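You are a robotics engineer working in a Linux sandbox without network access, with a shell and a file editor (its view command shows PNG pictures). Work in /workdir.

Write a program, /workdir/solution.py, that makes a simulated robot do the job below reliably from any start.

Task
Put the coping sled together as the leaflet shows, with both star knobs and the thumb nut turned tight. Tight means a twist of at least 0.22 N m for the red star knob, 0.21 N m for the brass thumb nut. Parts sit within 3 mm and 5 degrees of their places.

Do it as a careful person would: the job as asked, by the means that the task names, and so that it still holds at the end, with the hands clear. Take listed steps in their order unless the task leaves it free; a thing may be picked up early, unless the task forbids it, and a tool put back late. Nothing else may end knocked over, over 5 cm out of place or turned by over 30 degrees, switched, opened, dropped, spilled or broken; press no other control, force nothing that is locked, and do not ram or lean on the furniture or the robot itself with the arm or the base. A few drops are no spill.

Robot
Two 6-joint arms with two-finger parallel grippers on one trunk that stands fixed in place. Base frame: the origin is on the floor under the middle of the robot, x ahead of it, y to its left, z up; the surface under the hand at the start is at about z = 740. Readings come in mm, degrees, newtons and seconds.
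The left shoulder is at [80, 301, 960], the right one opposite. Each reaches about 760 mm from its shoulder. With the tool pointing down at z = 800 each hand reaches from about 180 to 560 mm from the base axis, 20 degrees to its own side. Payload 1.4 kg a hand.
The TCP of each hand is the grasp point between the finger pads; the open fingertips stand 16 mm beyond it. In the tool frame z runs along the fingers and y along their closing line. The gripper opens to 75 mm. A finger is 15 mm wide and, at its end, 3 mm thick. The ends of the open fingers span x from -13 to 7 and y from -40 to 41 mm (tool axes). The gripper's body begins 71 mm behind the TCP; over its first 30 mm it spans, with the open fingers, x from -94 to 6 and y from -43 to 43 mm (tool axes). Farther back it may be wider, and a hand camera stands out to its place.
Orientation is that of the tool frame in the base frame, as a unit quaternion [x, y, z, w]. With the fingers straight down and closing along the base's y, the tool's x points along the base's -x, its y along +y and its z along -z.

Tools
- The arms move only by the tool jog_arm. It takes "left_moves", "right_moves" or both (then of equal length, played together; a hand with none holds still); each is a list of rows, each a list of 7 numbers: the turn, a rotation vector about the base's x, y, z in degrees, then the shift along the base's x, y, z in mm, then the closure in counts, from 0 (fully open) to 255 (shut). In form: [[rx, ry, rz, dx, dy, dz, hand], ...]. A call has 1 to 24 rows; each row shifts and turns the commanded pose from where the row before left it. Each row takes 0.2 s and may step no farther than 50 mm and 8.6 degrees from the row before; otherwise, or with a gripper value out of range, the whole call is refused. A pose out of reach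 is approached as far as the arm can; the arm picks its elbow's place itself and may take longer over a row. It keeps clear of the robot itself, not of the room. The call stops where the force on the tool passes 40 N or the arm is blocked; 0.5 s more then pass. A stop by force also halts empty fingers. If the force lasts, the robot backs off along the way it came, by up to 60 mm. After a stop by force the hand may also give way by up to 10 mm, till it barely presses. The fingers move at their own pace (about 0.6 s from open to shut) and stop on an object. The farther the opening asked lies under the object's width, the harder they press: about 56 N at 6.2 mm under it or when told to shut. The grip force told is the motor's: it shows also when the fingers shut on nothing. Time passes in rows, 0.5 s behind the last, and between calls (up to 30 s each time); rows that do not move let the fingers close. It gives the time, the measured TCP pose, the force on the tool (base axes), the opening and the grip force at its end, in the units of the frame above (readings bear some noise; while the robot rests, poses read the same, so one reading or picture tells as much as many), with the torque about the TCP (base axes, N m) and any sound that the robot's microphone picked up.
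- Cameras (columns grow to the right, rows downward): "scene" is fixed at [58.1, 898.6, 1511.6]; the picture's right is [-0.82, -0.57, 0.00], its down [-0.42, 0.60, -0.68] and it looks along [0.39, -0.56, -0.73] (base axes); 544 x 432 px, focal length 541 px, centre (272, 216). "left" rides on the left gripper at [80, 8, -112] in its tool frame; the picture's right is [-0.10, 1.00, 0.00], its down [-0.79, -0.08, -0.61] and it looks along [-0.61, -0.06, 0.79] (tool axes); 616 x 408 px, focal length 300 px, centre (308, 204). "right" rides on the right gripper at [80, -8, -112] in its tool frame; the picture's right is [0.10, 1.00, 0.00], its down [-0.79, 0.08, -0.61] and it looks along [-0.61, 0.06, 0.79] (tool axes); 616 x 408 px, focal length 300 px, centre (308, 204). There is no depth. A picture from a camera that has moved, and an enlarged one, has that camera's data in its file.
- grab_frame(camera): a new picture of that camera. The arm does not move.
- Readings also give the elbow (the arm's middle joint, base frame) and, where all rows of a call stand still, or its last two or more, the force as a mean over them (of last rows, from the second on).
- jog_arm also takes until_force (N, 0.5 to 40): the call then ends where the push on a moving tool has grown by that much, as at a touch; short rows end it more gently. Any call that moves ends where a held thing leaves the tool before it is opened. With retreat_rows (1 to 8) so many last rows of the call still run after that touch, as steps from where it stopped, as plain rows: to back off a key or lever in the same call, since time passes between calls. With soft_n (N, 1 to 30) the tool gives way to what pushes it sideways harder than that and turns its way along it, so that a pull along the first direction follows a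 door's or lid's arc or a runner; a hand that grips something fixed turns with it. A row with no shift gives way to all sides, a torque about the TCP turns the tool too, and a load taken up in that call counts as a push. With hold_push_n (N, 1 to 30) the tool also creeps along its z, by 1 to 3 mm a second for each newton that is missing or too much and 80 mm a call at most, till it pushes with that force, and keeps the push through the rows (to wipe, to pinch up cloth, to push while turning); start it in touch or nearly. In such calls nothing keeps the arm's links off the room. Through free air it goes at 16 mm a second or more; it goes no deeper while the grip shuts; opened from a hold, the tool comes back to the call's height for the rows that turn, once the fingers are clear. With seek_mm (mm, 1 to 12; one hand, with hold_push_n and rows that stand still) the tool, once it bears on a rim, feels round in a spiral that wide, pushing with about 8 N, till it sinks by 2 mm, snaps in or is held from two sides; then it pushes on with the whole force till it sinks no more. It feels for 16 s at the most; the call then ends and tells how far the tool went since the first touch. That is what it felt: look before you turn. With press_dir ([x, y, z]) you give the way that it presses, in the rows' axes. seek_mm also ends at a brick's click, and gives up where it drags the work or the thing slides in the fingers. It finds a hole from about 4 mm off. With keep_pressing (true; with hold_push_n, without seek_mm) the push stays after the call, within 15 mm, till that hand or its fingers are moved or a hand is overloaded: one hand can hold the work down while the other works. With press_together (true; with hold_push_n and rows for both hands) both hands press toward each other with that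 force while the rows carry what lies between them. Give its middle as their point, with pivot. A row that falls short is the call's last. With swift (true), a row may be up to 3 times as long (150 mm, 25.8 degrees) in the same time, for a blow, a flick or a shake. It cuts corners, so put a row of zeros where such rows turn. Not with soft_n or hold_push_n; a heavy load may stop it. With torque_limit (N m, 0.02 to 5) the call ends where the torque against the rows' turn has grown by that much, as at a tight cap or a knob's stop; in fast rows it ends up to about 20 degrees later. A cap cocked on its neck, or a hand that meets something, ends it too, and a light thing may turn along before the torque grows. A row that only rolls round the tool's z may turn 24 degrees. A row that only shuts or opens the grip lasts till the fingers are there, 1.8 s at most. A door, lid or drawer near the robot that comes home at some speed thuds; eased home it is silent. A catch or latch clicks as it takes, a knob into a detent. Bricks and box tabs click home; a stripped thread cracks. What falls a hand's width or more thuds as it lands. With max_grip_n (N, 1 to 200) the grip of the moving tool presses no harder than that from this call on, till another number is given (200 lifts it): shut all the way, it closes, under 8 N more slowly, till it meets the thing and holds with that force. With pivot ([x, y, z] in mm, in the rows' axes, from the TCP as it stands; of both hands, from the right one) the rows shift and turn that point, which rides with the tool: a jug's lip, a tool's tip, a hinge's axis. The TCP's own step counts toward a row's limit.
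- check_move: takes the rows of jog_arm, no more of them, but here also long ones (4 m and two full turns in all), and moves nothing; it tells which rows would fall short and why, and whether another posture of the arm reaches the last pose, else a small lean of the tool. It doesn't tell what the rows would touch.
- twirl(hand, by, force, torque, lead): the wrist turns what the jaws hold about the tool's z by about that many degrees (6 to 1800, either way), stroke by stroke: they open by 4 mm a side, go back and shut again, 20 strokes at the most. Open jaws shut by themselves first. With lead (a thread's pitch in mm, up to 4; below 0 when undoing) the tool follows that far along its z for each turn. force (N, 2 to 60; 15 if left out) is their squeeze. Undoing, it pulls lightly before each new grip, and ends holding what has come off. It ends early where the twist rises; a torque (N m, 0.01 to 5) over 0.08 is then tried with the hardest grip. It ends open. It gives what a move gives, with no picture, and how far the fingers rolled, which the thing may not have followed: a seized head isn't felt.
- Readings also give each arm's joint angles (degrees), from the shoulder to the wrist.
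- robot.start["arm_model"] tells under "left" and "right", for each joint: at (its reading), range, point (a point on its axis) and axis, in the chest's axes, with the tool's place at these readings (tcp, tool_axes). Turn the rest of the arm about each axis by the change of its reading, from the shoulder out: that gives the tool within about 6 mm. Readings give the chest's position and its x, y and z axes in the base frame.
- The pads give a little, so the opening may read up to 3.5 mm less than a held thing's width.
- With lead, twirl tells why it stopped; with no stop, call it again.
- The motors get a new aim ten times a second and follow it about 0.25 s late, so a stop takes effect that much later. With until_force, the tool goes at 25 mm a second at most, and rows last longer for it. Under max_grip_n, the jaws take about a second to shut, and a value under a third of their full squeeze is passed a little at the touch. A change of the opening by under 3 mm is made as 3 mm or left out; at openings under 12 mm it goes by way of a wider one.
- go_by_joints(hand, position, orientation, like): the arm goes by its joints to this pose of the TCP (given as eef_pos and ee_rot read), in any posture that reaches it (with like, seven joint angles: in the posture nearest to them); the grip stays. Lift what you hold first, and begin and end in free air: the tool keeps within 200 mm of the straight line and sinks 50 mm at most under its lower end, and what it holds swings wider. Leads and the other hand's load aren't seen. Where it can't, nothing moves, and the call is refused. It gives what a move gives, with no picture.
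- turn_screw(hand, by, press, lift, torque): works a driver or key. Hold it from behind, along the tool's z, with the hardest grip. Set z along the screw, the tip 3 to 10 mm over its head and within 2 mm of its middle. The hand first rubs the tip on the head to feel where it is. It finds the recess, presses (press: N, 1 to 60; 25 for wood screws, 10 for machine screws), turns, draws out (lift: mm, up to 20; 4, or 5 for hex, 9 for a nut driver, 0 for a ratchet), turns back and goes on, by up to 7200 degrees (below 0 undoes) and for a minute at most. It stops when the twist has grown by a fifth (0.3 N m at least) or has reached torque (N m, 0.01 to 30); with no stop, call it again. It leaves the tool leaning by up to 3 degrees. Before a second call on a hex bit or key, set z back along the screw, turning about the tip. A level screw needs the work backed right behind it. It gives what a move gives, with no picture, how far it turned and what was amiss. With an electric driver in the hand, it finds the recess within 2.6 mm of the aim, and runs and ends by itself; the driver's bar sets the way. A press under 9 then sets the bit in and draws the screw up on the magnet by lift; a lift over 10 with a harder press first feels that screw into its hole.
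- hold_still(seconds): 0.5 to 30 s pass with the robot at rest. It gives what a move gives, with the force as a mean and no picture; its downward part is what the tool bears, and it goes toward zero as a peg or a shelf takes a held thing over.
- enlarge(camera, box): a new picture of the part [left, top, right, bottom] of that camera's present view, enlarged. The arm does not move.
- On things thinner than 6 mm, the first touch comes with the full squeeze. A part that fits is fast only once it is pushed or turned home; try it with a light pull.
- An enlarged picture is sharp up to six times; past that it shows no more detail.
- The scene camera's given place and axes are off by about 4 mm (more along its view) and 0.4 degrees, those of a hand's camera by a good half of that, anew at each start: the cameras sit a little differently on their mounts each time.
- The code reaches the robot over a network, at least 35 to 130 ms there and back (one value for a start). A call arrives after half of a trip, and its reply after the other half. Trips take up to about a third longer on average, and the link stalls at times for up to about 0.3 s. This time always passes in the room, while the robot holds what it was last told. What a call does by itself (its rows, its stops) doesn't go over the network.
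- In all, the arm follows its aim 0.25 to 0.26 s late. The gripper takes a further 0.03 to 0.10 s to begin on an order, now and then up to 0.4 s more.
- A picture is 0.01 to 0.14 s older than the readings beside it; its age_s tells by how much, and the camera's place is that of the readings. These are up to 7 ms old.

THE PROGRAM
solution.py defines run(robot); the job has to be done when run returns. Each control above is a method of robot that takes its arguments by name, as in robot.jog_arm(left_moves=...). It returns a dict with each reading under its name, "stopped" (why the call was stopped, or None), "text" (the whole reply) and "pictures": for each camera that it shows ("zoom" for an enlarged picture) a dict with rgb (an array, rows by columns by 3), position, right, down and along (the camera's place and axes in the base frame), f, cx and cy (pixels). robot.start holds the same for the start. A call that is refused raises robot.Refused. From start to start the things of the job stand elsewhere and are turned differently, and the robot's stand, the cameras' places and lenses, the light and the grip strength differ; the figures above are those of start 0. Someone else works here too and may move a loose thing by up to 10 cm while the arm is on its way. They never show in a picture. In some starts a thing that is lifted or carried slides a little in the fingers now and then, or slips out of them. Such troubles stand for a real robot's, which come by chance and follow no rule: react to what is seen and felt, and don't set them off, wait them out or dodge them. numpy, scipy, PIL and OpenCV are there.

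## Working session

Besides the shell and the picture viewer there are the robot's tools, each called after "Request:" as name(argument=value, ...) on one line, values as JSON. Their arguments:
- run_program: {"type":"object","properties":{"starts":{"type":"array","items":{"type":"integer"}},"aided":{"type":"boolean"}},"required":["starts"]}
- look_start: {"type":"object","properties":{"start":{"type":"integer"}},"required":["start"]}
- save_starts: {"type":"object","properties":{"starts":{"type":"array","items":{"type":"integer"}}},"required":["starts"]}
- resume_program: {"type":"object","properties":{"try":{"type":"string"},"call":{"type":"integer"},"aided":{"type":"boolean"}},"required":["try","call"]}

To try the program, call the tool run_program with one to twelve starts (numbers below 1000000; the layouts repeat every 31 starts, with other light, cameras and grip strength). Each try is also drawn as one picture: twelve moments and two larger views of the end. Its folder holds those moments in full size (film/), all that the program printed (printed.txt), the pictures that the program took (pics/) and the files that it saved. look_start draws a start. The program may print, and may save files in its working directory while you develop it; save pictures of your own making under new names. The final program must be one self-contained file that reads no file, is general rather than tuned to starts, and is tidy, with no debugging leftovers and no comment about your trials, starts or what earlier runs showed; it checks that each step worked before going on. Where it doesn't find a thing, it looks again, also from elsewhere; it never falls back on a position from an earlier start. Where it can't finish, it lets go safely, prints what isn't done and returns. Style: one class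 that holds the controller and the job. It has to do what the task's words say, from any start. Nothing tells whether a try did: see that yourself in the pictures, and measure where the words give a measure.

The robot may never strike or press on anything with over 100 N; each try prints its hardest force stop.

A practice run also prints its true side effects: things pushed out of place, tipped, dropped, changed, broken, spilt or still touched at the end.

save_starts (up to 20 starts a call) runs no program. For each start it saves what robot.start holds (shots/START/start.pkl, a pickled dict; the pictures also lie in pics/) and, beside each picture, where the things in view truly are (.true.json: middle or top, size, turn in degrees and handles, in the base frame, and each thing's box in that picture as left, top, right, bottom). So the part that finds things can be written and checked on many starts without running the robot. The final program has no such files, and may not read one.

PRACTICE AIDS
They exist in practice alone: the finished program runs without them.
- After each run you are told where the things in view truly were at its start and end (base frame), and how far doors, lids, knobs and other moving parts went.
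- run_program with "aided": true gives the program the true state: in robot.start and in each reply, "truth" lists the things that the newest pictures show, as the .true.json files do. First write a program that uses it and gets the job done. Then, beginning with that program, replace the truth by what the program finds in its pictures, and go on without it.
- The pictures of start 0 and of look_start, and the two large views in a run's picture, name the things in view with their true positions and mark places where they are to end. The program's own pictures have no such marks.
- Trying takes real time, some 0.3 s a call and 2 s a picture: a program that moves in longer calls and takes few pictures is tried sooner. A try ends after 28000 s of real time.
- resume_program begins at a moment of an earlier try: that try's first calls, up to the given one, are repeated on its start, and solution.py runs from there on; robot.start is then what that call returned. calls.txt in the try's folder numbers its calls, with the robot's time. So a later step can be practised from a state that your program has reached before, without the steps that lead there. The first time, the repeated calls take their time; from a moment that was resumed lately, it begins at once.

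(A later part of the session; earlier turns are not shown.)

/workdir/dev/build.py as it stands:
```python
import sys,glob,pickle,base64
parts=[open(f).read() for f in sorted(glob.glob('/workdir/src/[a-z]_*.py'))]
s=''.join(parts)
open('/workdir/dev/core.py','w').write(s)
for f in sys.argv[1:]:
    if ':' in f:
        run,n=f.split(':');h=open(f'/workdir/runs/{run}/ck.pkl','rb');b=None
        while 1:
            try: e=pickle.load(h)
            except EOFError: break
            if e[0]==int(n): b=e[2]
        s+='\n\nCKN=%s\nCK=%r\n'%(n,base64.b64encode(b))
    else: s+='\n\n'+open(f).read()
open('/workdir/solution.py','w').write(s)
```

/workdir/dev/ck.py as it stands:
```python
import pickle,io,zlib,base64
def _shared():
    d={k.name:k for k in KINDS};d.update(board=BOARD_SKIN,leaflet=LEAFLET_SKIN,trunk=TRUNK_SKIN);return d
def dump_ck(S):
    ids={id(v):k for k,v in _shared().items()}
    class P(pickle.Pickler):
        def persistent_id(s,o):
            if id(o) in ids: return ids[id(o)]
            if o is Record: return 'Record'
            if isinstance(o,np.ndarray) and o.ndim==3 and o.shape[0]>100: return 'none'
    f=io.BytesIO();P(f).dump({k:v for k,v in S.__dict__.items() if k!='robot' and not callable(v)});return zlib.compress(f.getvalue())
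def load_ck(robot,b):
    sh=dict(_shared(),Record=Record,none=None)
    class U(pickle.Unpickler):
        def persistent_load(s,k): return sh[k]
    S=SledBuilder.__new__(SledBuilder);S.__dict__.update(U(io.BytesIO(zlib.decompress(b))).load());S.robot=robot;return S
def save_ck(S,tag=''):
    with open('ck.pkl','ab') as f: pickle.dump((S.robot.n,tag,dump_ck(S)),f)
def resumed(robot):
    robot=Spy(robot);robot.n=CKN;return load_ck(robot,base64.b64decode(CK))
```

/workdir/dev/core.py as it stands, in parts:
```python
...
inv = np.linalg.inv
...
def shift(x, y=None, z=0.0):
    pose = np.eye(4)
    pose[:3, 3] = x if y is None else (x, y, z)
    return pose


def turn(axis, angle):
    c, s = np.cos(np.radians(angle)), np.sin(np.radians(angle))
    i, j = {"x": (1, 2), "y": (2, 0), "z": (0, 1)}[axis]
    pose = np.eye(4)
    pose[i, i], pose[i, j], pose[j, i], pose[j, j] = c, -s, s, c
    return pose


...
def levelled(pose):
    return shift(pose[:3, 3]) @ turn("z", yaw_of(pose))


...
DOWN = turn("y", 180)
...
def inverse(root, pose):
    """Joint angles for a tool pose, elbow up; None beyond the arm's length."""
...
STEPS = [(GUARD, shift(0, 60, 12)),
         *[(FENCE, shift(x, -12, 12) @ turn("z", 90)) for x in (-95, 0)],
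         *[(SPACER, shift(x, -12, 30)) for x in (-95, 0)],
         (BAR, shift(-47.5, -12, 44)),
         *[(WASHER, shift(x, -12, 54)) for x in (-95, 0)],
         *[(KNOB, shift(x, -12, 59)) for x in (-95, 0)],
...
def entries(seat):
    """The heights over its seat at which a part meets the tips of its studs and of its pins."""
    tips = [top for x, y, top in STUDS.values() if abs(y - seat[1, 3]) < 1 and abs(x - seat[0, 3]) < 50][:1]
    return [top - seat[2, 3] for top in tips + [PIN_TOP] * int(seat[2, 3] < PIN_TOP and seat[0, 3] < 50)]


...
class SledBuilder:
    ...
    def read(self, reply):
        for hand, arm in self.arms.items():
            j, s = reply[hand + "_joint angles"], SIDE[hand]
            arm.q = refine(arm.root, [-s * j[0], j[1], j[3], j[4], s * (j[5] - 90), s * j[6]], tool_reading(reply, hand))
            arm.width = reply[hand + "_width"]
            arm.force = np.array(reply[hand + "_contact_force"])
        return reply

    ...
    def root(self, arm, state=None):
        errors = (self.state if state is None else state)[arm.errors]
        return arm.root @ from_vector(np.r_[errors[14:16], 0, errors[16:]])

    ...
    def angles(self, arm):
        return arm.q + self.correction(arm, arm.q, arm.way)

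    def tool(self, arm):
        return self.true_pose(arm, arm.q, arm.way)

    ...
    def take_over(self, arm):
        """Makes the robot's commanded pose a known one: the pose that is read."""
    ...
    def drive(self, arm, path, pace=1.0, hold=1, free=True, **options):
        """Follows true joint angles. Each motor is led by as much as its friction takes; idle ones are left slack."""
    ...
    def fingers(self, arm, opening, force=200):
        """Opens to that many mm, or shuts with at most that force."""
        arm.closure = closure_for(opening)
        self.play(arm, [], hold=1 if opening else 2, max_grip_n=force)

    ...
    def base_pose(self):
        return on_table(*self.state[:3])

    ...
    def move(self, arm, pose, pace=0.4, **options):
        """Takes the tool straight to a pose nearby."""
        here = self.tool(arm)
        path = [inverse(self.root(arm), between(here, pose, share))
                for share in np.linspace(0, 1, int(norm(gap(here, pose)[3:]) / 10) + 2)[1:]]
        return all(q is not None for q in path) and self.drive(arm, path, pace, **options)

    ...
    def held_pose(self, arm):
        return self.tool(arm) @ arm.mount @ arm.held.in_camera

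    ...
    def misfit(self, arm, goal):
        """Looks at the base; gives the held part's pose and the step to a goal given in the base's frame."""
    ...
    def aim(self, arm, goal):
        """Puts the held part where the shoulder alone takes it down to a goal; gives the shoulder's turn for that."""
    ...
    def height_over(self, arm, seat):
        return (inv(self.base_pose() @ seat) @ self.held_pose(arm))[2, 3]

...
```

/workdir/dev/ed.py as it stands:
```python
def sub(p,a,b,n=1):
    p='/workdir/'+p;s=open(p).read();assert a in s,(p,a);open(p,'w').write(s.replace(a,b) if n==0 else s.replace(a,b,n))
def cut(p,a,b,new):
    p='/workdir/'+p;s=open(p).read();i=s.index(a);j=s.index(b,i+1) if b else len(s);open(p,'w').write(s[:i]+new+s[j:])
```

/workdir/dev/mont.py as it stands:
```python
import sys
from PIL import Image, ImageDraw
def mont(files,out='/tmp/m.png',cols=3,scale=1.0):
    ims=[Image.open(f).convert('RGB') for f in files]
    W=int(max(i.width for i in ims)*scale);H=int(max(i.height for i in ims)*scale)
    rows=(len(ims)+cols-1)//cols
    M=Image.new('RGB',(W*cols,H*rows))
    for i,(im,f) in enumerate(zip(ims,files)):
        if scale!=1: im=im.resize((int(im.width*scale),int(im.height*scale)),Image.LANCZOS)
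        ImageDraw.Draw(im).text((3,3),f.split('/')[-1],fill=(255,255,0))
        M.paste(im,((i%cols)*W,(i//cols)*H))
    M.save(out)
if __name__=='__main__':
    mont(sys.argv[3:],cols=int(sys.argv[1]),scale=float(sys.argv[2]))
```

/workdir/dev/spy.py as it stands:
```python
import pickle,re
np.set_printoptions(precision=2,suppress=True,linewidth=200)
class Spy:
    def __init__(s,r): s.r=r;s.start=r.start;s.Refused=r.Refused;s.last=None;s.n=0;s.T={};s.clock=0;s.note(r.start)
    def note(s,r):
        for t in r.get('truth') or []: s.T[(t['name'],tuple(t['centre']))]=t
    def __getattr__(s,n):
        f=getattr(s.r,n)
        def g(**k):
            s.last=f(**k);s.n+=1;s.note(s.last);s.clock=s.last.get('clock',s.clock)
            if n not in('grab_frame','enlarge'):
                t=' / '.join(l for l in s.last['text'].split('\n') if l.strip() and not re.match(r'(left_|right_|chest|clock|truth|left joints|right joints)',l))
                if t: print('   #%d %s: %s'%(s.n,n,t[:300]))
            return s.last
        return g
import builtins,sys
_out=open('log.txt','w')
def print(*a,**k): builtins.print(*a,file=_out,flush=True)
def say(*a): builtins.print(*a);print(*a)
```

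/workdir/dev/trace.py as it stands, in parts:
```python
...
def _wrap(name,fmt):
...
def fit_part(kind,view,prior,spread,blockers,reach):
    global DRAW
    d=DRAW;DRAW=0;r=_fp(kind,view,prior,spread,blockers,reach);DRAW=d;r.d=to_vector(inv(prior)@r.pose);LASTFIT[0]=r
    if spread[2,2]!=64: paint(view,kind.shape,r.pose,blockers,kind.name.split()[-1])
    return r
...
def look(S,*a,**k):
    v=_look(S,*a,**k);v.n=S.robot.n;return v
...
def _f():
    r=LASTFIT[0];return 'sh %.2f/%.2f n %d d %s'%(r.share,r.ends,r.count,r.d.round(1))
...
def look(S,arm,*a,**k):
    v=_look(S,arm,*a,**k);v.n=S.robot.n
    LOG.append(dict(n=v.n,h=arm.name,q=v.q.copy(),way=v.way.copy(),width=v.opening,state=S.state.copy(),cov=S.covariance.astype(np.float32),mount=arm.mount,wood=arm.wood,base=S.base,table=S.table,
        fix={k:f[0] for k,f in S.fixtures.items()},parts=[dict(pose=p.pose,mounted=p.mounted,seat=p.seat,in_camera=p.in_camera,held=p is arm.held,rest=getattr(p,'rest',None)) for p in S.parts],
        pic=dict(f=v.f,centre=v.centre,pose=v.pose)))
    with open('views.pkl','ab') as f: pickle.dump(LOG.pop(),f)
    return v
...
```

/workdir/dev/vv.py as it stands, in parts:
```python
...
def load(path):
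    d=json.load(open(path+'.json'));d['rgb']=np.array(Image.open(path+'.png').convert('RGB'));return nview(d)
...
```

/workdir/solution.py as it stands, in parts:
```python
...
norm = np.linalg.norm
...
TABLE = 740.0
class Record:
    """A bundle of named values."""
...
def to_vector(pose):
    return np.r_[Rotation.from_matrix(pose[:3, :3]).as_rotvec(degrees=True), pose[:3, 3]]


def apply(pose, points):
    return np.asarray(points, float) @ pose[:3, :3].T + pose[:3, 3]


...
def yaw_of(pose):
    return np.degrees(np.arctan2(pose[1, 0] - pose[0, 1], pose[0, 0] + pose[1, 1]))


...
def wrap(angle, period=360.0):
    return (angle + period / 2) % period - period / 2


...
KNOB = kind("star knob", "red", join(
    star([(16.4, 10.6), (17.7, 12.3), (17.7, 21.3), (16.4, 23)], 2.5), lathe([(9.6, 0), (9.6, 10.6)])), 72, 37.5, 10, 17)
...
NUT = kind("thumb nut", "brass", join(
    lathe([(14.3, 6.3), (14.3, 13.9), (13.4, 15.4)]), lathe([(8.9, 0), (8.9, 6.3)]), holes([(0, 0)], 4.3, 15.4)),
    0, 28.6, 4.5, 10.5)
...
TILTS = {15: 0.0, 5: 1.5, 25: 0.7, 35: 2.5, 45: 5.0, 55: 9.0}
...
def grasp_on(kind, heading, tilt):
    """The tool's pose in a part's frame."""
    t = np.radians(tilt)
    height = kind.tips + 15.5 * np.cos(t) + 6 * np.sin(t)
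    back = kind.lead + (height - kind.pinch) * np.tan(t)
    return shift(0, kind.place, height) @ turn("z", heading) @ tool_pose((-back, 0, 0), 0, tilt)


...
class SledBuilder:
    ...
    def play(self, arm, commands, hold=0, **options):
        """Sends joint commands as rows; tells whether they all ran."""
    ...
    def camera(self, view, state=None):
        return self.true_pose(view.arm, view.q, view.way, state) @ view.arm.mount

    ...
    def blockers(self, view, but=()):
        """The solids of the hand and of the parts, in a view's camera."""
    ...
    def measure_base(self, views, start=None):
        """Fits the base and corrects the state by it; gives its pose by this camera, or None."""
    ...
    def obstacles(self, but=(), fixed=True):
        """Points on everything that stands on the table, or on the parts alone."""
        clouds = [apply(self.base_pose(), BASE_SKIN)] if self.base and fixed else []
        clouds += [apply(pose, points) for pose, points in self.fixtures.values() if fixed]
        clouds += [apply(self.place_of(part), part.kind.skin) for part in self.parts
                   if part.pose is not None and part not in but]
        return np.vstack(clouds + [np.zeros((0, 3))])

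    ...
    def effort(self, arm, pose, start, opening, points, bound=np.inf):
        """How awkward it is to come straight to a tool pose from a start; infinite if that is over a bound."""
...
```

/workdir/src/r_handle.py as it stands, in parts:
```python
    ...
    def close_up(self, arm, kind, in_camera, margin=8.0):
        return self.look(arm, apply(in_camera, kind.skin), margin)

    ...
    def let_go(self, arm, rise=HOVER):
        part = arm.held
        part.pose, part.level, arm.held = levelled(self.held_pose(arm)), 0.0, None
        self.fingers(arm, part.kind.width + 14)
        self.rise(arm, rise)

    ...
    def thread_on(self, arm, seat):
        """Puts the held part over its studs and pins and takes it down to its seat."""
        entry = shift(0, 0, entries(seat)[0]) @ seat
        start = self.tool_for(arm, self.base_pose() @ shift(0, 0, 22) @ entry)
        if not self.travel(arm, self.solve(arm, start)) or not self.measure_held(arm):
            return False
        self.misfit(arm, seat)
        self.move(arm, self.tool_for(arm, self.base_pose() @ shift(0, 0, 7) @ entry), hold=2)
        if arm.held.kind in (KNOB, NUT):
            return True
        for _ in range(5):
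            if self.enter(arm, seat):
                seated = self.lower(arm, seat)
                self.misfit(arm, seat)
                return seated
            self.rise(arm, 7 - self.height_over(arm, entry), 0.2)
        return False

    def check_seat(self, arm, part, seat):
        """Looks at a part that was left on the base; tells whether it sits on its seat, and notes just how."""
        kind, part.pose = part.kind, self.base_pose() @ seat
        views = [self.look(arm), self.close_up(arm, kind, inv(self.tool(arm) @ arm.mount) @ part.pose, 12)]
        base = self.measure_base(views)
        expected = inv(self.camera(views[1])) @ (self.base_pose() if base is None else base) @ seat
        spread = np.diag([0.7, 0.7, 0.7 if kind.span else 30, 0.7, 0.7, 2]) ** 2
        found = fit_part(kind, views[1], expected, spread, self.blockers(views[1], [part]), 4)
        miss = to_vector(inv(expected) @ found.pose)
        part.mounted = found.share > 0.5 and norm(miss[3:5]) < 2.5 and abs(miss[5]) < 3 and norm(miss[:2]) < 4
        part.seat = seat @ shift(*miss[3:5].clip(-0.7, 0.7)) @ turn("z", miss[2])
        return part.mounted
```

Request:
resume_program(try="027_start15", call=343, aided=true)

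```text
start 15: the program ran to its end; ended at 375 s after 82 calls; force stops 0; side effects: cs knob0 is still touched; picture: runs/030_start15/film.png
truly, at the start (base frame, mm): green sled base middle [456.0, 262.0, 787.0], turned -81.0 degrees; cherry fence block middle [302.0, 207.0, 749.0], turned 24.0 degrees; black spacer middle [334.0, -30.0, 747.0], turned 47.0 degrees; thick steel washer middle [535.0, 62.0, 759.0], turned -86.0 degrees; cherry fence block middle [350.0, 485.0, 749.0], turned 111.0 degrees; black spacer middle [462.0, 95.0, 747.0], turned -161.0 degrees; thick steel washer middle [539.0, 2.0, 759.0], turned -86.0 degrees; blue clamp bar middle [373.0, 625.0, 745.0], turned 72.0 degrees; walnut grip middle [272.0, 109.0, 775.0], turned -17.0 degrees; orange chip guard middle [537.0, 514.0, 761.0], turned -9.0 degrees; red star knob middle [463.0, 31.0, 752.0], turned -53.0 degrees; red star knob middle [689.0, -65.0, 752.0], turned -67.0 degrees; brass thumb nut middle [461.0, -60.0, 748.0], turned 143.0 degrees; leaflet middle [683.0, 224.0, 873.0], turned -89.0 degrees; peg board middle [537.0, 32.0, 751.0], turned -86.0 degrees
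truly, at the end (base frame, mm): green sled base middle [454.0, 263.0, 787.0], turned -81.0 degrees; cherry fence block middle [426.0, 354.0, 761.0], turned 99.0 degrees; thick steel washer middle [442.0, 261.0, 796.0], turned -56.0 degrees; cherry fence block middle [442.0, 260.0, 761.0], turned 99.0 degrees; thick steel washer middle [427.0, 355.0, 796.0], turned 46.0 degrees; blue clamp bar middle [434.0, 308.0, 789.0], turned -81.0 degrees; walnut grip middle [272.0, 109.0, 775.0], turned -17.0 degrees; orange chip guard middle [514.0, 273.0, 773.0], turned -81.0 degrees; red star knob middle [433.0, 352.0, 834.0], turned -80.0 degrees; red star knob middle [689.0, -65.0, 752.0], turned -67.0 degrees; brass thumb nut middle [461.0, -60.0, 748.0], turned 143.0 degrees; leaflet middle [683.0, 224.0, 873.0], turned -89.0 degrees; red rosette middle [215.0, -710.0, 753.0], turned 180.0 degrees; notched maple strip middle [145.0, -730.0, 749.0], turned -90.0 degrees; peg board middle [536.0, 33.0, 751.0], turned -85.0 degrees; notched maple strip middle [100.0, -730.0, 749.0], turned -90.0 degrees
touch 0 lag [-0.1  1.6 -0.6  0.1 -0.1] off [-0.7  0.4 -0.5] 
down lag [-0.2  1.3  0.9 -1.6 -0.2] off [-2.2  0.3 -6.6] [([429.0, 354.0, 818.0], -76.0, 0, [39.0, 37.0, 24.0])]
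wig lag [-0.1  1.4  0.9 -1.5 -0.2] off [-2.2  0.2 -6.6] 
touch -1 lag [-0.2  1.5 -0.5  0.2 -0. ] off [-0.8 -0.3 -0.5] 
down lag [-0.2  1.3  1.  -1.6 -0.3] off [-2.5 -0.  -6.7] [([429.0, 354.0, 819.0], -77.0, 0, [39.0, 37.0, 24.0])]
wig lag [-0.2  1.3  0.9 -1.5 -0.4] off [-2.5 -0.  -6.7] 
touch -2 lag [-0.2  1.5 -0.5  0.2 -0. ] off [-1.9  0.1 -1. ] 
down lag [-0.2  1.4  0.8 -1.2  0. ] off [-2.4  0.1 -6.8] [([428.0, 354.0, 818.0], -76.0, 0, [39.0, 37.0, 24.0])]
wig lag [-0.2  1.4  0.7 -1.2  0.1] off [-2.3  0.1 -6.8] 
touch 1 lag [-0.2  1.8 -0.5  0.1 -0.1] off [1.2 0.2 0.1] 
down lag [-0.2  2.1  1.6 -2.6  0. ] off [1.3 0.2 0. ] [([429.0, 352.0, 825.0], -79.0, 1, [39.0, 37.0, 24.0])]
wig lag [-0.2  2.1  1.6 -2.4  0. ] off [1.7 0.7 0.1] 
touch 2 lag [-0.2  1.8 -0.6  0.2 -0. ] off [2.2 0.3 0.1] 
down lag [-0.1  2.   1.5 -2.5 -0. ] off [ 2.4  0.4 -0. ] [([431.0, 352.0, 825.0], -80.0, 2, [39.0, 37.0, 24.0])]
wig lag [-0.2  2.   1.5 -2.4  0. ] off [2.7 1.  0.2]
```

```bash
cd /workdir/runs/027_start15 && ls *knob*.jpg; python3 ../../dev/mont.py 2 1 f0331_knob.jpg f0333_knob.jpg f0336_knob.jpg f0340_knob.jpg; grep -n "def star" -A22 ../../src/b_shape.py;  cat ../../src/b_shape.py | head -75
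```

```text
f0331_knob.jpg
f0333_knob.jpg
f0336_knob.jpg
f0338_knob.jpg
f0340_knob.jpg
92:def star(profile, depth, lobes=5, count=100):
93-    """A body whose (radius, z) profile swells and shrinks by a depth from lobe to lobe."""
94-    profile, a = np.array(profile, float), np.arange(count) * 2 * np.pi / count
95-    slopes = np.diff(profile, axis=0)
96-    normals = np.vstack([[0, -1], unit(np.c_[slopes[:, 1], -slopes[:, 0]]), [0, 1]])
97-    levels = [ring(radius + depth * np.cos(lobes * a), z, count) for radius, z in profile]
98-    edges = []
99-    for points, below, above in zip(levels, normals, normals[1:]):
100-        along = unit(np.roll(points, -1, 0) - np.roll(points, 1, 0))
101-        out = np.cross(along, (0, 0, 1))
102-        edges.append(np.c_[points, along, out * below[0] + (0, 0, below[1]), out * above[0] + (0, 0, above[1]),
103-                           np.full(count, OUTLINE)])
104-    axis = [(0, 0, profile[0, 1]), (0, 0, profile[-1, 1])]
105-    span = np.arange(-count // lobes // 2, count // lobes // 2 + 1, 2)
106-    return piece(np.vstack(edges), solids=[solid(np.vstack([axis] + [level[span + k] for level in levels]))
107-                                           for k in range(0, count, count // lobes)])
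108-
109-
110-def skin(bodies, step=4.0):
111-    """Points spread over the faces of convex bodies."""
112-    points = []
113-    for body in bodies:
114-        for a, b, c in body.points[ConvexHull(body.points).simplices]:


# ---------------------------------------------------------------- shapes

# Edges are: the outline of a coloured body, the rim of a coloured face, the rim of a hole, the outline of bare metal,
# and the edges of a tall face, which takes the colour of the table where it is seen nearly edge-on.
OUTLINE, FACE, HOLE, METAL, WALL = range(5)


def ring(radius, z, count=24, centre=(0.0, 0.0)):
    a = np.arange(count) * 2 * np.pi / count
    return np.c_[centre[0] + radius * np.cos(a), centre[1] + radius * np.sin(a), np.full(count, z)]


def solid(points):
    """A convex body, as its corners and its planes."""
    points = np.asarray(points, float)
    faces = ConvexHull(points)
    return Record(points=points[faces.vertices], planes=np.unique(faces.equations.round(4), axis=0))


def moved(bodies, pose):
    """Copies of convex bodies at a pose."""
    return [Record(points=apply(pose, body.points), planes=body.planes @ inv(pose)) for body in bodies]


def piece(edges=(), rings=(), solids=()):
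    """Edges: point, tangent, the two faces' normals, group. Rings: centre, radius, normal, group."""
    return Record(edges=np.array(edges, float).reshape(-1, 13), rings=np.array(rings, float).reshape(-1, 7),
                  solids=list(solids))


def join(*pieces):
    return piece(np.vstack([p.edges for p in pieces]), np.vstack([p.rings for p in pieces]),
                 [s for p in pieces for s in p.solids])


def line(a, b, normal_1, normal_2, step, group):
    count = int(norm(b - a) / step + 0.3)
    return [[*(a + (b - a) * (i + 0.5) / count), *unit(b - a), *normal_1, *normal_2, group] for i in range(count)]


def circle(centre, radius, z, normal_1, normal_2, group, count=48):
    """The two normals are given as (radial, upward)."""
    rows = []
    for c, s, _ in ring(1, 0, count):
        normals = [unit(np.array([n[0] * c, n[0] * s, n[1]])) for n in (normal_1, normal_2)]
        rows.append([centre[0] + radius * c, centre[1] + radius * s, z, -s, c, 0, *normals[0], *normals[1], group])
    return rows


def hull(points, step=2.5, group=OUTLINE):
    """A convex body with flat faces."""
    points, edges = np.array(points, float), []
    faces = ConvexHull(points)
    for i, corners in enumerate(faces.simplices):
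        for k, j in enumerate(faces.neighbors[i]):
            if j > i and norm(faces.equations[i] - faces.equations[j]) > 1e-3:
                edges += line(*points[np.delete(corners, k)], *faces.equations[[i, j], :3], step, group)
    return piece(edges, solids=[solid(points)])


def block(x, y, z, chamfer=0.0, step=2.5, group=OUTLINE):
    """A box between the limits x, y and z."""
    corners = np.array([(a, b, c) for a in x for b in y for c in z], float)
    inward = np.sign(corners.mean(0) - corners) * chamfer
    return hull(np.vstack([corners + inward * (1 - axis) for axis in np.eye(3)]), step, group)


def lathe(profile, centre=(0.0, 0.0), group=OUTLINE, count=48, step=1.5, splits=()):
    """A round body from its (radius, z) profile, bottom to top; convex between the split indices."""
    profile = np.array(profile, float)
    slopes = np.diff(profile, axis=0)
    normals = np.vstack([[0, -1], unit(np.c_[slopes[:, 1], -slopes[:, 0]]), [0, 1]])
    edges, rings = [], []
```

View /tmp/m.png

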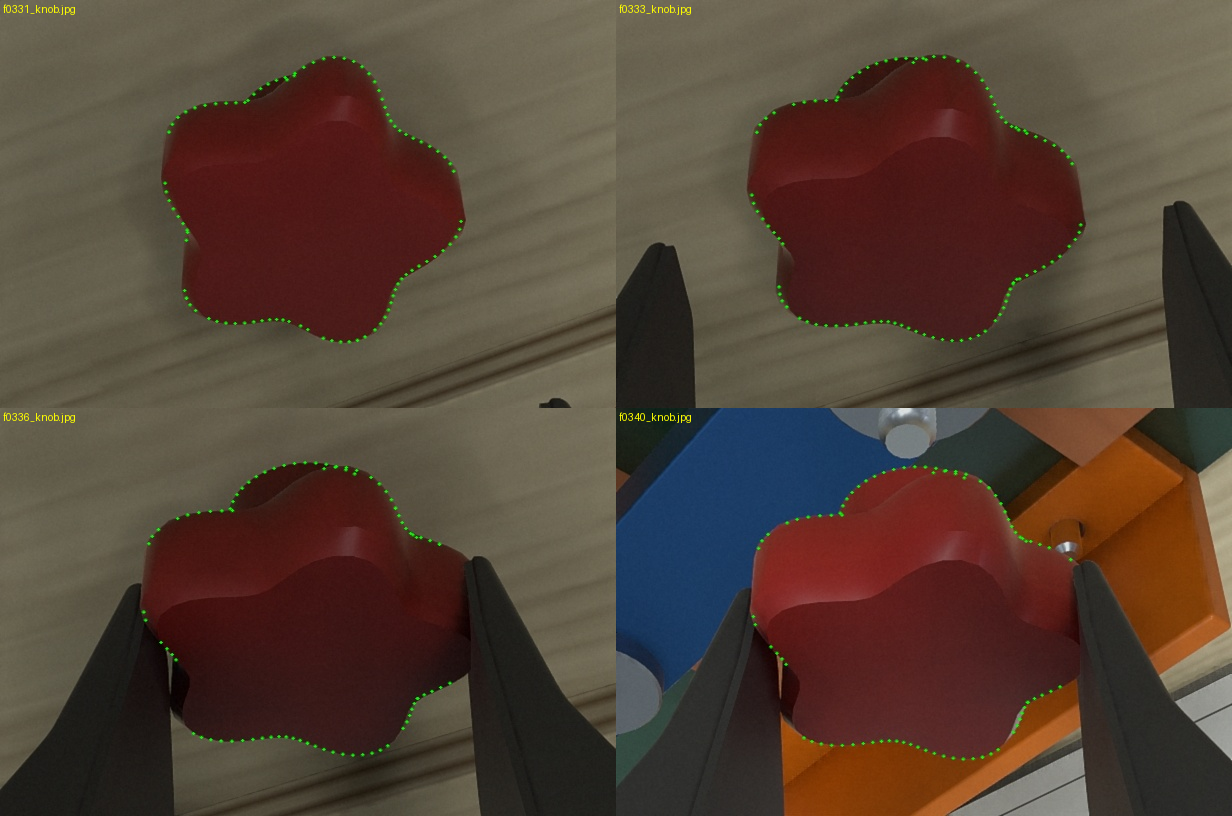

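```bash
cd /workdir && cat > dev/t18.py <<'E'
def run(robot):
    S=resumed(robot);robot=S.robot;a=S.arms['left'];S.read(robot.hold_still(seconds=.5));S.take_over(a)
    seat=STEPS[8][1];entry=shift(0,0,entries(seat)[0])@seat
    def tr():
        r=robot.grab_frame(camera='left')
        k=[t for t in r['truth'] if 'knob' in t['name'] and t['centre'][2]>770]
        return [(*map(int,t['centre']),int(t['yaw']),t['tilt']) for t in k]
    def st(tag,t=1):
        here,step=S.misfit(a,entry)
        R=levelled(S.tool(a)@DOWN)[:3,:3]
        say(tag,'spin %.0f lag'%a.q[5],(a.command-a.q).round(1),'off',(-R.T@step[3:]).round(1),'w %.1f'%a.width,*tr(),S.state[:3].round(1))
    R=levelled(S.tool(a)@DOWN)[:3,:3];d=S.base_pose()[:3,:3].T@R@(-1.2,0,0)
    angle=S.aim(a,shift(d+(0,0,-.3))@entry)
    S.drive(a,[S.angles(a)+(0,angle+.3,0,0,0,0)],.15,hold=2,free=False);st('touch')
    for z in (-4,-8,-12,-16):
        S.move(a,shift(0,0,z-S.height_over(a,entry))@S.tool(a),.15,free=False);st('down %d'%z)
        if S.height_over(a,entry)>z+2.5: break
    save_ck(S,'in')
    c=S.held_pose(a);axis=shift(c[:3,3])
    def orbit(by,dz):
        t=S.tool(a);path=[inverse(S.root(a),axis@turn('z',s*by)@shift(0,0,dz)@inv(axis)@t) for s in np.linspace(0,1,int(abs(by)/8)+2)[1:]]
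        return S.drive(a,path,1,free=False)
    for i in range(2):
        orbit(-24,-2);st('turn')
    S.fingers(a,48);st('open')
    for k in range(2):
        orbit(144,0);st('back');S.fingers(a,0);st('shut')
        for i in range(2):
            orbit(-72,-1);st('turn')
        S.fingers(a,48);st('open')
    save_ck(S,'end')
E
python3 dev/build.py dev/spy.py dev/ck.py dev/trace.py 027_start15:343 dev/t18.py && echo ok
```

```text
ok
```

Request:
resume_program(try="027_start15", call=343, aided=true)

```text
start 15: the program ran to its end; ended at 366 s after 75 calls; force stops 0; side effects: none; picture: runs/031_start15/film.png
truly, at the start (base frame, mm): green sled base middle [456.0, 262.0, 787.0], turned -81.0 degrees; cherry fence block middle [302.0, 207.0, 749.0], turned 24.0 degrees; black spacer middle [334.0, -30.0, 747.0], turned 47.0 degrees; thick steel washer middle [535.0, 62.0, 759.0], turned -86.0 degrees; cherry fence block middle [350.0, 485.0, 749.0], turned 111.0 degrees; black spacer middle [462.0, 95.0, 747.0], turned -161.0 degrees; thick steel washer middle [539.0, 2.0, 759.0], turned -86.0 degrees; blue clamp bar middle [373.0, 625.0, 745.0], turned 72.0 degrees; walnut grip middle [272.0, 109.0, 775.0], turned -17.0 degrees; orange chip guard middle [537.0, 514.0, 761.0], turned -9.0 degrees; red star knob middle [463.0, 31.0, 752.0], turned -53.0 degrees; red star knob middle [689.0, -65.0, 752.0], turned -67.0 degrees; brass thumb nut middle [461.0, -60.0, 748.0], turned 143.0 degrees; leaflet middle [683.0, 224.0, 873.0], turned -89.0 degrees; peg board middle [537.0, 32.0, 751.0], turned -86.0 degrees
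truly, at the end (base frame, mm): green sled base middle [456.0, 263.0, 787.0], turned -82.0 degrees; cherry fence block middle [430.0, 355.0, 761.0], turned 98.0 degrees; thick steel washer middle [444.0, 262.0, 796.0], turned -56.0 degrees; cherry fence block middle [444.0, 261.0, 761.0], turned 98.0 degrees; thick steel washer middle [430.0, 356.0, 796.0], turned 45.0 degrees; blue clamp bar middle [437.0, 309.0, 789.0], turned -82.0 degrees; walnut grip middle [272.0, 109.0, 775.0], turned -17.0 degrees; orange chip guard middle [517.0, 273.0, 773.0], turned -81.0 degrees; red star knob middle [430.0, 356.0, 817.0], turned -49.0 degrees; red star knob middle [689.0, -65.0, 752.0], turned -67.0 degrees; brass thumb nut middle [461.0, -60.0, 748.0], turned 143.0 degrees; leaflet middle [683.0, 224.0, 873.0], turned -89.0 degrees; red rosette middle [215.0, -710.0, 753.0], turned 180.0 degrees; notched maple strip middle [145.0, -730.0, 749.0], turned -90.0 degrees; peg board middle [536.0, 33.0, 751.0], turned -85.0 degrees; notched maple strip middle [100.0, -730.0, 749.0], turned -90.0 degrees
touch spin -48 lag [-0.1  1.5 -0.6  0.2 -0.1 -0.2] off [-1.5  0.3 -0.9] w 36.3 (430, 354, 824, -75, 1) [456.2 263.4 279.2]
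down -4 spin -48 lag [-0.2  1.3  0.8 -1.2  0.1 -0.1] off [-1.5  0.2 -4.2] w 36.3 (430, 354, 821, -75, 1) [456.2 263.5 279.2]
down -8 spin -48 lag [-0.1  1.6  0.7 -1.2 -0.1 -0.1] off [-2.3  0.2 -6.4] w 36.3 (429, 354, 818, -75, 0) [456.2 263.5 279.2]
down -12 spin -48 lag [-0.2  1.9  1.3 -2.1  0.1 -0.1] off [-2.3  0.2 -6.5] w 36.3 (429, 354, 818, -75, 0) [456.2 263.5 279.2]
turn spin -72 lag [-0.1  1.6 -1.7  1.3 -1.1 -1.3] off [-2.3  0.1 -6.6] w 36.3 (430, 355, 818, -99, 0) [456.2 263.5 279.2]
turn spin -97 lag [-0.7  1.1 -1.1  0.6  1.  -1.1] off [-2.5  0.1 -6.6] w 36.3 (431, 355, 818, -122, 0) [456.2 263.5 279.2]
open spin -97 lag [-0.3  1.1 -1.   0.7  0.7 -1.1] off [-0.8  0.4 -6.6] w 48.3 (431, 355, 818, -122, 0) [456.2 263.5 279.2]
back spin 46 lag [-0.4  1.4 -1.3  1.2  1.1  1.3] off [-2.5  0.9 -3.8] w 48.3 (431, 355, 818, -122, 0) [456.2 263.5 279.2]
shut spin 46 lag [-0.3  1.2 -1.1  1.   0.8  0.7] off [-1.6 -0.4 -4. ] w 36.2 (430, 355, 818, -122, 0) [456.2 263.5 279.2]
turn spin -24 lag [-0.1  1.1 -1.2  0.8 -1.  -1.3] off [-2.   0.1 -3.8] w 36.2 (430, 355, 818, 166, 0) [456.2 263.5 279.2]
turn spin -96 lag [-0.7  1.2 -1.3  0.9  0.7 -1.1] off [-2.4  0.  -4.2] w 36.2 (430, 355, 818, 94, 0) [456.2 263.5 279.2]
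open spin -96 lag [-0.6  1.2 -1.3  0.9  0.6 -1. ] off [-2.   0.2 -4.1] w 48.2 (430, 355, 818, 94, 0) [456.2 263.5 279.2]
back spin 47 lag [-0.5  1.2 -1.   0.8  0.8  1. ] off [-3.   0.1 -1.3] w 48.2 (430, 355, 818, 94, 0) [456.2 263.5 279.2]
shut spin 47 lag [-0.4  1.2 -1.   0.8  0.7  0.8] off [-3.  -0.3 -1.2] w 36.1 (430, 356, 818, 94, 0) [456.2 263.5 279.2]
turn spin -24 lag [-0.   1.2 -1.4  1.  -0.8 -1.1] off [-3.4  0.  -1.1] w 36.1 (430, 356, 817, 23, 0) [456.2 263.5 279.2]
turn spin -96 lag [-0.5  1.2 -1.4  1.   0.4 -1.5] off [-3.9  0.  -1.5] w 36.1 (430, 356, 817, -49, 0) [456.2 263.5 279.2]
open spin -96 lag [-0.4  1.2 -1.4  1.1  0.4 -0.9] off [-2.6  0.5 -1.4] w 48.1 (430, 356, 817, -49, 0) [456.2 263.5 279.1]
```

```bash
cd /workdir && cat dev/ed.py && sed -n 1,298p src/c_vis.py | grep -n "^def \|^[A-Z_]* =" && sed -n '/^def fit(/,/^def match_rect/p' src/c_vis.py | head -130
```

```text
def sub(p,a,b,n=1):
    p='/workdir/'+p;s=open(p).read();assert a in s,(p,a);open(p,'w').write(s.replace(a,b) if n==0 else s.replace(a,b,n))
def cut(p,a,b,new):
    p='/workdir/'+p;s=open(p).read();i=s.index(a);j=s.index(b,i+1) if b else len(s);open(p,'w').write(s[:i]+new+s[j:])
5:EDGE_SWELL = 0.15
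6:CELL = 5.0
7:GRID = np.stack(np.meshgrid(np.arange(130, 950, CELL), np.arange(-620, 820, CELL), [TABLE], indexing="ij"), -1)[:, :, 0]
10:def read_picture(picture):
19:def project(view, points):
24:def on_plane(view, camera, pixels, height):
30:def in_frame(view, pixels, margin=0.0):
34:def sample(image, pixels):
40:def hidden(points, eye, solids, grow):
55:def contour(shape, pose, blockers=()):
84:def wood_colour(views):
92:def hues(rgb):
98:def colour_mask(names, rgb):
104:def belonging(profiles, colour):
116:def find_edges(view, pixels, outward, reach, colour, outline):
136:def match_edges(shape, colour, views, pose, blockers, reach):
153:def fit(shape, colour, views, prior, spread, blockers=(), reach=6.0, start=None, riders=()):
185:def fit_part(kind, view, prior, spread, blockers, reach):
202:def fit_lying(kind, view, prior, spread, blockers, reach):
211:def silhouette(view, bodies, grow=0):
222:def plan_view(view, camera, mask, height):
230:def match_rectangle(inner, outer, half_size, depth, yaws):
246:def match_base(view, camera):
253:def wood_around(view, shape, pose):
260:def cropped(view, corner, size, scale):
264:def match_blobs(view, camera, kind, rests):
def fit(shape, colour, views, prior, spread, blockers=(), reach=6.0, start=None, riders=()):
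    """Fits a shape's edges to views from one camera place, with a Gaussian prior on its pose in that camera.

    Riders are parts seated on it, whose edges count too. Gives the pose, its covariance, how many points of the
    outline agree with it, their share of the whole outline and their share of the edges that face along x.
    """
    pose, firmness = prior if start is None else start, inv(block_diag(spread, np.eye(5) * EDGE_SWELL ** 2))
    for reach in [*np.geomspace(reach, 1.0, int(np.log(reach) / 0.45) + 2), 0.8]:
        solids = {rider: moved(rider.kind.shape.solids, pose @ rider.seat) for rider in riders}
        matches = [match_edges(shape, colour, views, pose, sum(solids.values(), list(blockers)), reach)]
        for rider in riders:
            if rider.kind.span:
                others = sum((solids[other] for other in riders if other is not rider), list(blockers))
                m = match_edges(rider.kind.shape, rider.kind.rim, views, pose @ rider.seat, others, max(reach, 1.5))
                matches.append(np.c_[apply(rider.seat, m[:, :3]), m[:, 3:6], m[:, 6], np.hypot(m[:, 7], 0.5), m[:, 8]])
        points, planes, (trust, noise, groups) = (m := np.vstack(matches))[:, :3], m[:, 3:6], m[:, 6:].T
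        outline, swells, swell = 1.0 * (groups <= FACE), np.eye(5)[groups.astype(int)], np.zeros(5)
        for _ in range(3):
            miss = (apply(pose, points) * planes).sum(1) + swells @ swell
            local = planes @ pose[:3, :3]
            rates = np.c_[np.radians(np.cross(points, local)), local, swells]
            weight = trust / (1 + (miss / noise) ** 2 / 2) / (2 * noise) ** 2
            information = rates.T * weight @ rates + firmness
            pull = rates.T @ (weight * miss) + firmness @ np.r_[to_vector(inv(prior) @ pose), swell]
            step = -np.linalg.solve(information, pull)
            pose, swell = pose @ from_vector(step[:6]), swell + step[6:]
        agreeing = (np.abs(miss) < 2.5 * noise) * (trust > 0.4)
        count, lengthwise = agreeing @ outline, local[:, 0] ** 2
        share, ends = count / max(outline.sum(), 1), agreeing @ lengthwise / max(lengthwise.sum(), 1)
    return Record(pose=pose, spread=inv(information)[:6, :6], swell=swell, count=count, share=share, ends=ends)


def fit_part(kind, view, prior, spread, blockers, reach):
    """Fits a part; until nearly all of its edges agree, it is tried again from poses round the expected one."""
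    best = first = fit(kind.shape, kind.rim, [view], prior, spread, blockers, reach)
    nearer = shift(-7 * unit(prior[:3, 3]))
    if kind.span:
        starts = [depth @ prior @ shift(slide, 0) for slide in (0, 5, -5, 12, -12, 20, -20)
                  for depth in (np.eye(4), nearer, inv(nearer))][1:]
    else:
        starts = [shift(step) @ prior for step in ring(4, 0, 4)]
    for start in starts:
        if first.share > 0.25 and best.share + best.ends < 1.85:
            found = fit(kind.shape, kind.rim, [view], prior, spread, blockers, 4, start)
            best = found if found.share + found.ends > best.share + best.ends + 0.04 else best
    best.share = min(best.share, best.ends + 0.3)
    return best


def fit_lying(kind, view, prior, spread, blockers, reach):
    """Fits a loose part; the guard may lie either way round."""
    found = fit_part(kind, view, prior, spread, blockers, reach)
    if kind is GUARD and found.share + found.ends < 1.85:
        other = fit_part(kind, view, prior @ shift(0, 3.5) @ turn("z", 180), spread, blockers, reach)
        return other if other.share + other.ends > found.share + found.ends + 0.1 else found
    return found


def silhouette(view, bodies, grow=0):
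    """The pixels that convex bodies cover, each given by its corners in the camera's frame."""
    mask = np.zeros(view.size[::-1], np.uint8)
    for points in bodies:
        points = points[points[:, 2] > 5]
        if len(points) > 2:
            corners = cv2.convexHull(((project(view, points).clip(-4000, 4000) - 0.5) * 8).astype(np.int32))
            cv2.fillConvexPoly(mask, corners, 1, shift=3)
    return cv2.dilate(mask, np.ones((2 * grow + 1,) * 2, np.uint8)) > 0


def plan_view(view, camera, mask, height):
    """A mask's values over the grid of the table, at a height; 0 where the view does not show the cell."""
    seen = apply(inv(camera), GRID + (0, 0, height))
    pixels = project(view, seen)
    values = sample(np.where(view.hand, 0, mask).astype(np.float32), pixels)
    return values * (in_frame(view, pixels) & (seen[..., 2] > 20))


def match_rectangle(inner, outer, half_size, depth, yaws):
```

```bash
cd /workdir && cat > /tmp/e.py <<'E'
from ed import *
cut('src/r_handle.py','    def check_seat(',None,'''    def inspect(self, arm, part, seat, height=0.0, doubt=2.0):
        """Looks at a part on the base that should be about that high over its seat; gives its step from there, or None."""
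        kind, part.pose = part.kind, self.base_pose() @ seat @ shift(0, 0, height)
        views = [self.look(arm), self.close_up(arm, kind, inv(self.tool(arm) @ arm.mount) @ part.pose, 12)]
        base = self.measure_base(views)
        expected = inv(self.camera(views[1])) @ (self.base_pose() if base is None else base) @ seat @ shift(0, 0, height)
        spread = np.diag([0.7, 0.7, 0.7 if kind.span else 30, 0.7, 0.7, doubt]) ** 2
        fits = [fit_part(kind, views[1], expected @ turn("z", yaw), spread, self.blockers(views[1], [part]), 2 + doubt)
                for yaw in ((0, 24, -24) if kind is KNOB else (0,))]
        found = max(fits, key=lambda found: found.share)
        miss = to_vector(inv(expected) @ found.pose)
        return miss + (0, 0, 0, 0, 0, height) if found.share > 0.5 and norm(miss[3:5]) < 2.5 and norm(miss[:2]) < 4 else None

    def check_seat(self, arm, part, seat):
        """Tells whether a part that was left on the base sits on its seat, and notes just how."""
        miss = self.inspect(arm, part, seat)
        part.mounted = miss is not None and abs(miss[5]) < 3
        if part.mounted:
            part.seat = seat @ shift(*miss[3:5].clip(-0.7, 0.7)) @ turn("z", miss[2])
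        return part.mounted
''')
sub('src/r_handle.py','''        if arm.held.kind in (KNOB, NUT):
            return True
''','')
E
dev/py /tmp/e.py; cat > src/s_screw.py <<'E'

    # ------------------------------------------------------------ screwing

    def grip_at(self, kind, seat, height, yaw, tilt):
        """The tool's pose on a part at a height over its seat, with the hand at a yaw of the room."""
        return shift(apply(self.base_pose() @ seat, (0, 0, height))) @ grasp_on(kind, yaw, tilt)

    def plan_strokes(self, part, seat):
        """The arm, the tilt and the range of yaw that turn a part in the fewest strokes, or None."""
        kind, points, ways = part.kind, self.obstacles([part]), []
        points = points[points[:, 2] > TABLE + seat[2, 3] + 1]
        for arm, tilt in product(self.arms.values(), TILTS):
            free = [self.effort(arm, *(self.grip_at(kind, seat, height, yaw, tilt) for height in (-2, 14)),
                                kind.width + 18, points, 6) < np.inf for yaw in range(0, 360, 6)]
            runs, _ = ndimage.label(np.r_[free, free])
            for (run,) in ndimage.find_objects(runs):
                sweep = (run.stop - run.start - 1) // 6 * 36
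                middle = 3 * (run.start + run.stop - 1)
                if sweep:
                    ways.append(Record(cost=720 / sweep + TILTS[tilt] + arm.parked, arm=arm, tilt=tilt,
                                       start=middle + sweep / 2, end=middle - sweep / 2))
        return min(ways, key=lambda way: way.cost, default=None)

    def orbit(self, way, kind, seat, height, yaw, pace=1.0, **options):
        """Takes the hand round a stud to a yaw, and to its hold on a part at a height."""
        arm = way.arm
        here = self.tool(arm) @ inv(self.grip_at(kind, seat, 0, 0, way.tilt))
        middle = (way.start + way.end) / 2
        start = middle + wrap(yaw_of(here) - middle)
        level = self.tool(arm)[2, 3] - self.grip_at(kind, seat, 0, start, way.tilt)[2, 3]
        path = [inverse(self.root(arm), self.grip_at(kind, seat, level + (height - level) * min(4 * share, 1),
                                                     start + (yaw - start) * share, way.tilt))
                for share in np.linspace(0, 1, int(abs(yaw - start) / 8) + 2)[1:]]
        return all(q is not None for q in path) and self.drive(arm, path, pace, **options)
E
cat >> dev/trace.py <<'E'
_wrap('inspect',lambda S,r,*a:'%s %s'%(None if r is None else r.round(1),_f()))
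_wrap('plan_strokes',lambda S,r,*a:r and (r.arm.name,r.tilt,r.start,r.end,round(r.cost,1)))
E
cat > dev/t19.py <<'E'
def run(robot):
    S=resumed(robot);robot=S.robot;a=S.arms['left'];S.read(robot.hold_still(seconds=.5));S.take_over(a)
    seat=STEPS[8][1];part=a.held;kind=KNOB
    S.let_go(a,30);m=S.inspect(a,part,seat,8,4);say(m)
    w=S.plan_strokes(part,seat);say(w.tilt,w.start,w.end,w.arm.name)
    def tr():
        r=robot.grab_frame(camera='left')
        return [(*map(int,t['centre']),int(t['yaw'])) for t in r['truth'] if 'knob' in t['name'] and t['centre'][2]>770 or 'base' in t['name']]
    h=m[5]
    for i in range(14):
        m=S.inspect(a,part,seat,h);h=m[5];lobes=yaw_of(S.base_pose()@seat)+m[2]+90
        start=w.start-(w.start+4-lobes)%36+4
        S.fingers(a,kind.width+18)
        S.orbit(w,kind,seat,h,start,hold=2);S.fingers(a,0)
        save_ck(S,'stroke')
        ok=S.orbit(w,kind,seat,h-1.5,w.end,1 if h>2 else .4,free=False,torque_limit=.12)
        r=robot.last
        say(i,m.round(1),'start %.0f'%start,ok,'w %.1f'%a.width,(a.command-a.q).round(1),r['left_torque'],r['stopped'],*tr())
        if not ok: break
        S.fingers(a,kind.width+18)
    save_ck(S,'stop')
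    y=yaw_of(S.tool(a)@inv(S.grip_at(kind,seat,0,0,w.tilt)));mid=(w.start+w.end)/2;y=mid+wrap(y-mid)
    q0=S.angles(a);p0=inverse(S.root(a),S.grip_at(kind,seat,0,y,w.tilt));d=inverse(S.root(a),S.grip_at(kind,seat,0,y-1,w.tilt))-p0;c0=a.command.copy()
    for k in range(2,26,2):
        S.play(a,[c0+d*k],hold=3);r=robot.last
        say(k,'spin %.1f'%a.q[5],(a.command-a.q).round(1),r['left_torque'],re.findall(r'sound.*',r['text']),*tr())
E
python3 dev/build.py dev/spy.py dev/ck.py dev/trace.py 031_start15:$(python3 -c "
import pickle;print(pickle.load(open('/workdir/runs/031_start15/ck.pkl','rb'))[0])") dev/t19.py && grep CKN= solution.py
```

```text
CKN=366
```

Request:
resume_program(try="031_start15", call=366, aided=true)

```text
start 15: the program ran to its end; ended at 361 s after 38 calls; force stops 0; side effects: cs knob0 is still touched; picture: runs/032_start15/film.png
truly, at the start (base frame, mm): green sled base middle [456.0, 262.0, 787.0], turned -81.0 degrees; cherry fence block middle [302.0, 207.0, 749.0], turned 24.0 degrees; black spacer middle [334.0, -30.0, 747.0], turned 47.0 degrees; thick steel washer middle [535.0, 62.0, 759.0], turned -86.0 degrees; cherry fence block middle [350.0, 485.0, 749.0], turned 111.0 degrees; black spacer middle [462.0, 95.0, 747.0], turned -161.0 degrees; thick steel washer middle [539.0, 2.0, 759.0], turned -86.0 degrees; blue clamp bar middle [373.0, 625.0, 745.0], turned 72.0 degrees; walnut grip middle [272.0, 109.0, 775.0], turned -17.0 degrees; orange chip guard middle [537.0, 514.0, 761.0], turned -9.0 degrees; red star knob middle [463.0, 31.0, 752.0], turned -53.0 degrees; red star knob middle [689.0, -65.0, 752.0], turned -67.0 degrees; brass thumb nut middle [461.0, -60.0, 748.0], turned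 143.0 degrees; leaflet middle [683.0, 224.0, 873.0], turned -89.0 degrees; peg board middle [537.0, 32.0, 751.0], turned -86.0 degrees
truly, at the end (base frame, mm): green sled base middle [457.0, 262.0, 787.0], turned -82.0 degrees; cherry fence block middle [432.0, 354.0, 761.0], turned 98.0 degrees; black spacer middle [432.0, 355.0, 777.0], turned -152.0 degrees; thick steel washer middle [445.0, 261.0, 796.0], turned -57.0 degrees; cherry fence block middle [445.0, 260.0, 761.0], turned 98.0 degrees; black spacer middle [446.0, 261.0, 777.0], turned 178.0 degrees; thick steel washer middle [432.0, 355.0, 796.0], turned 45.0 degrees; blue clamp bar middle [438.0, 308.0, 789.0], turned -82.0 degrees; walnut grip middle [272.0, 109.0, 775.0], turned -17.0 degrees; orange chip guard middle [518.0, 271.0, 773.0], turned -82.0 degrees; red star knob middle [432.0, 355.0, 818.0], turned -108.0 degrees; red star knob middle [689.0, -65.0, 752.0], turned -67.0 degrees; brass thumb nut middle [461.0, -60.0, 748.0], turned 143.0 degrees; leaflet middle [683.0, 224.0, 873.0], turned -89.0 degrees; red rosette middle [215.0, -710.0, 753.0], turned 180.0 degrees; peg board middle [536.0, 33.0, 751.0], turned -85.0 degrees
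[  0.16  -0.47 -12.4   -0.45  -0.3    8.17]
15 459.0 279.0 left
0 [  0.2  -0.3 -12.2  -0.6  -0.3   8.3] start 429 False w 36.3 [ 0.   0.   0.  -0.2 -0.3 -1.4] [0.2, 0.37, 0.15] None (456, 262, 787, -81) (430, 354, 818, -83)
2 spin 47.9 [ 0.1 -0.1  0.2 -0.4 -0.3 -1.4] [0.08, -0.06, 0.14] [] (456, 262, 787, -81) (430, 354, 818, -85)
4 spin 46.0 [ 0.1 -0.2  0.4 -0.6 -0.4 -1.6] [0.02, -0.2, 0.15] [] (456, 262, 787, -81) (431, 354, 818, -87)
6 spin 44.0 [ 0.1 -0.3  0.5 -0.7 -0.3 -1.6] [-0.2, -0.23, 0.16] [] (457, 262, 787, -82) (431, 354, 818, -89)
8 spin 41.8 [ 0.  -0.4  0.6 -0.7 -0.2 -1.4] [-0.23, -0.23, 0.14] [] (457, 262, 787, -82) (431, 355, 818, -91)
10 spin 39.8 [ 0.  -0.5  0.8 -0.9 -0.2 -1.4] [-0.23, -0.3, 0.16] [] (457, 262, 787, -82) (432, 355, 818, -93)
12 spin 37.9 [ 0.1 -0.6  0.9 -1.1 -0.2 -1.5] [-0.22, -0.29, 0.15] [] (457, 262, 787, -82) (432, 355, 818, -95)
14 spin 35.6 [-0.  -0.6  1.1 -1.3 -0.  -1.3] [-0.27, -0.3, 0.15] [] (457, 262, 787, -82) (432, 355, 818, -98)
16 spin 34.0 [ 0.1 -0.7  1.2 -1.5 -0.  -1.7] [-0.25, -0.32, 0.17] [] (457, 262, 787, -82) (432, 355, 818, -99)
18 spin 31.8 [ 0.1 -0.8  1.3 -1.7  0.  -1.5] [-0.24, -0.25, 0.15] [] (457, 262, 787, -82) (432, 355, 818, -102)
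20 spin 29.6 [-0.  -0.9  1.4 -1.9  0.3 -1.4] [-0.22, -0.24, 0.17] [] (457, 262, 787, -82) (432, 355, 818, -104)
22 spin 27.9 [ 0.1 -0.7  1.2 -1.8  0.2 -1.6] [-0.1, 0.16, 0.15] [] (457, 262, 787, -82) (432, 355, 818, -106)
24 spin 25.7 [ 0.1 -0.8  1.4 -2.   0.4 -1.5] [-0.32, -0.12, 0.15] [] (457, 262, 787, -82) (432, 355, 818, -108)
```

```bash
cd /workdir && grep '#' runs/032_start15/log.txt | cut -c1-330; sed -n '/^37[0-9]\|^38[0-2]/p' runs/032_start15/calls.txt | cut -c1-200
```

```text
   #378 jog_arm: stopped in row 4 (left hand): the torque grew by the amount asked; the commanded pose is now the measured one
370 333.1 s jog_arm
371 333.2 s grab_frame
372 333.2 s enlarge
373 334.4 s grab_frame
374 334.4 s enlarge
375 335.7 s jog_arm
376 339.9 s jog_arm
377 341.6 s jog_arm
378 342.8 s jog_arm
379 343.6 s go_by_joints
380 343.6 s grab_frame
381 345.0 s jog_arm
382 345.1 s grab_frame
```

```bash
cd /workdir && cat > dev/t19.py <<'E'
def run(robot):
    S=resumed(robot);robot=S.robot;a=S.arms['left'];S.read(robot.hold_still(seconds=.5));S.take_over(a)
    seat=STEPS[8][1];part=a.held;kind=KNOB
    S.let_go(a,30);m=S.inspect(a,part,seat,8,4);say(m)
    w=S.plan_strokes(part,seat);say(w.tilt,w.start,w.end,w.arm.name)
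    def tr():
        r=robot.grab_frame(camera='left')
        return [(*map(int,t['centre']),int(t['yaw'])) for t in r['truth'] if 'knob' in t['name'] and t['centre'][2]>770 or 'base' in t['name']]
    h=m[5]
    for i in range(24):
        m=S.inspect(a,part,seat,h);h=m[5];lobes=yaw_of(S.base_pose()@seat)+m[2]+90
        start=w.start-(w.start+4-lobes)%36+4
        S.fingers(a,kind.width+18)
        S.orbit(w,kind,seat,h,start,hold=2);S.fingers(a,0)
        save_ck(S,'stroke')
        ok=S.orbit(w,kind,seat,h-1.5,w.end,1 if h>2 else .4,free=False,torque_limit=.25)
        r=robot.last
        say(i,robot.n,m.round(1)[2:],'start %.0f'%start,ok,'w %.1f'%a.width,(a.command-a.q).round(1),r['left_torque'],*tr())
        if not ok and h<2.5: break
        S.fingers(a,kind.width+18)
    save_ck(S,'stop')
    y=yaw_of(S.tool(a)@inv(S.grip_at(kind,seat,0,0,w.tilt)));mid=(w.start+w.end)/2;y=mid+wrap(y-mid)
    for k in range(2,22,2):
        S.orbit(w,kind,seat,h-1.5,y-k,.4,hold=3,free=False);r=robot.last
        say(k,'spin %.1f'%a.q[5],(a.command-a.q).round(1),r['left_torque'],re.findall(r'sound.*',r['text']),*tr())
E
python3 dev/build.py dev/spy.py dev/ck.py dev/trace.py 031_start15:366 dev/t19.py && grep CKN= solution.py
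```

```text
CKN=366
```

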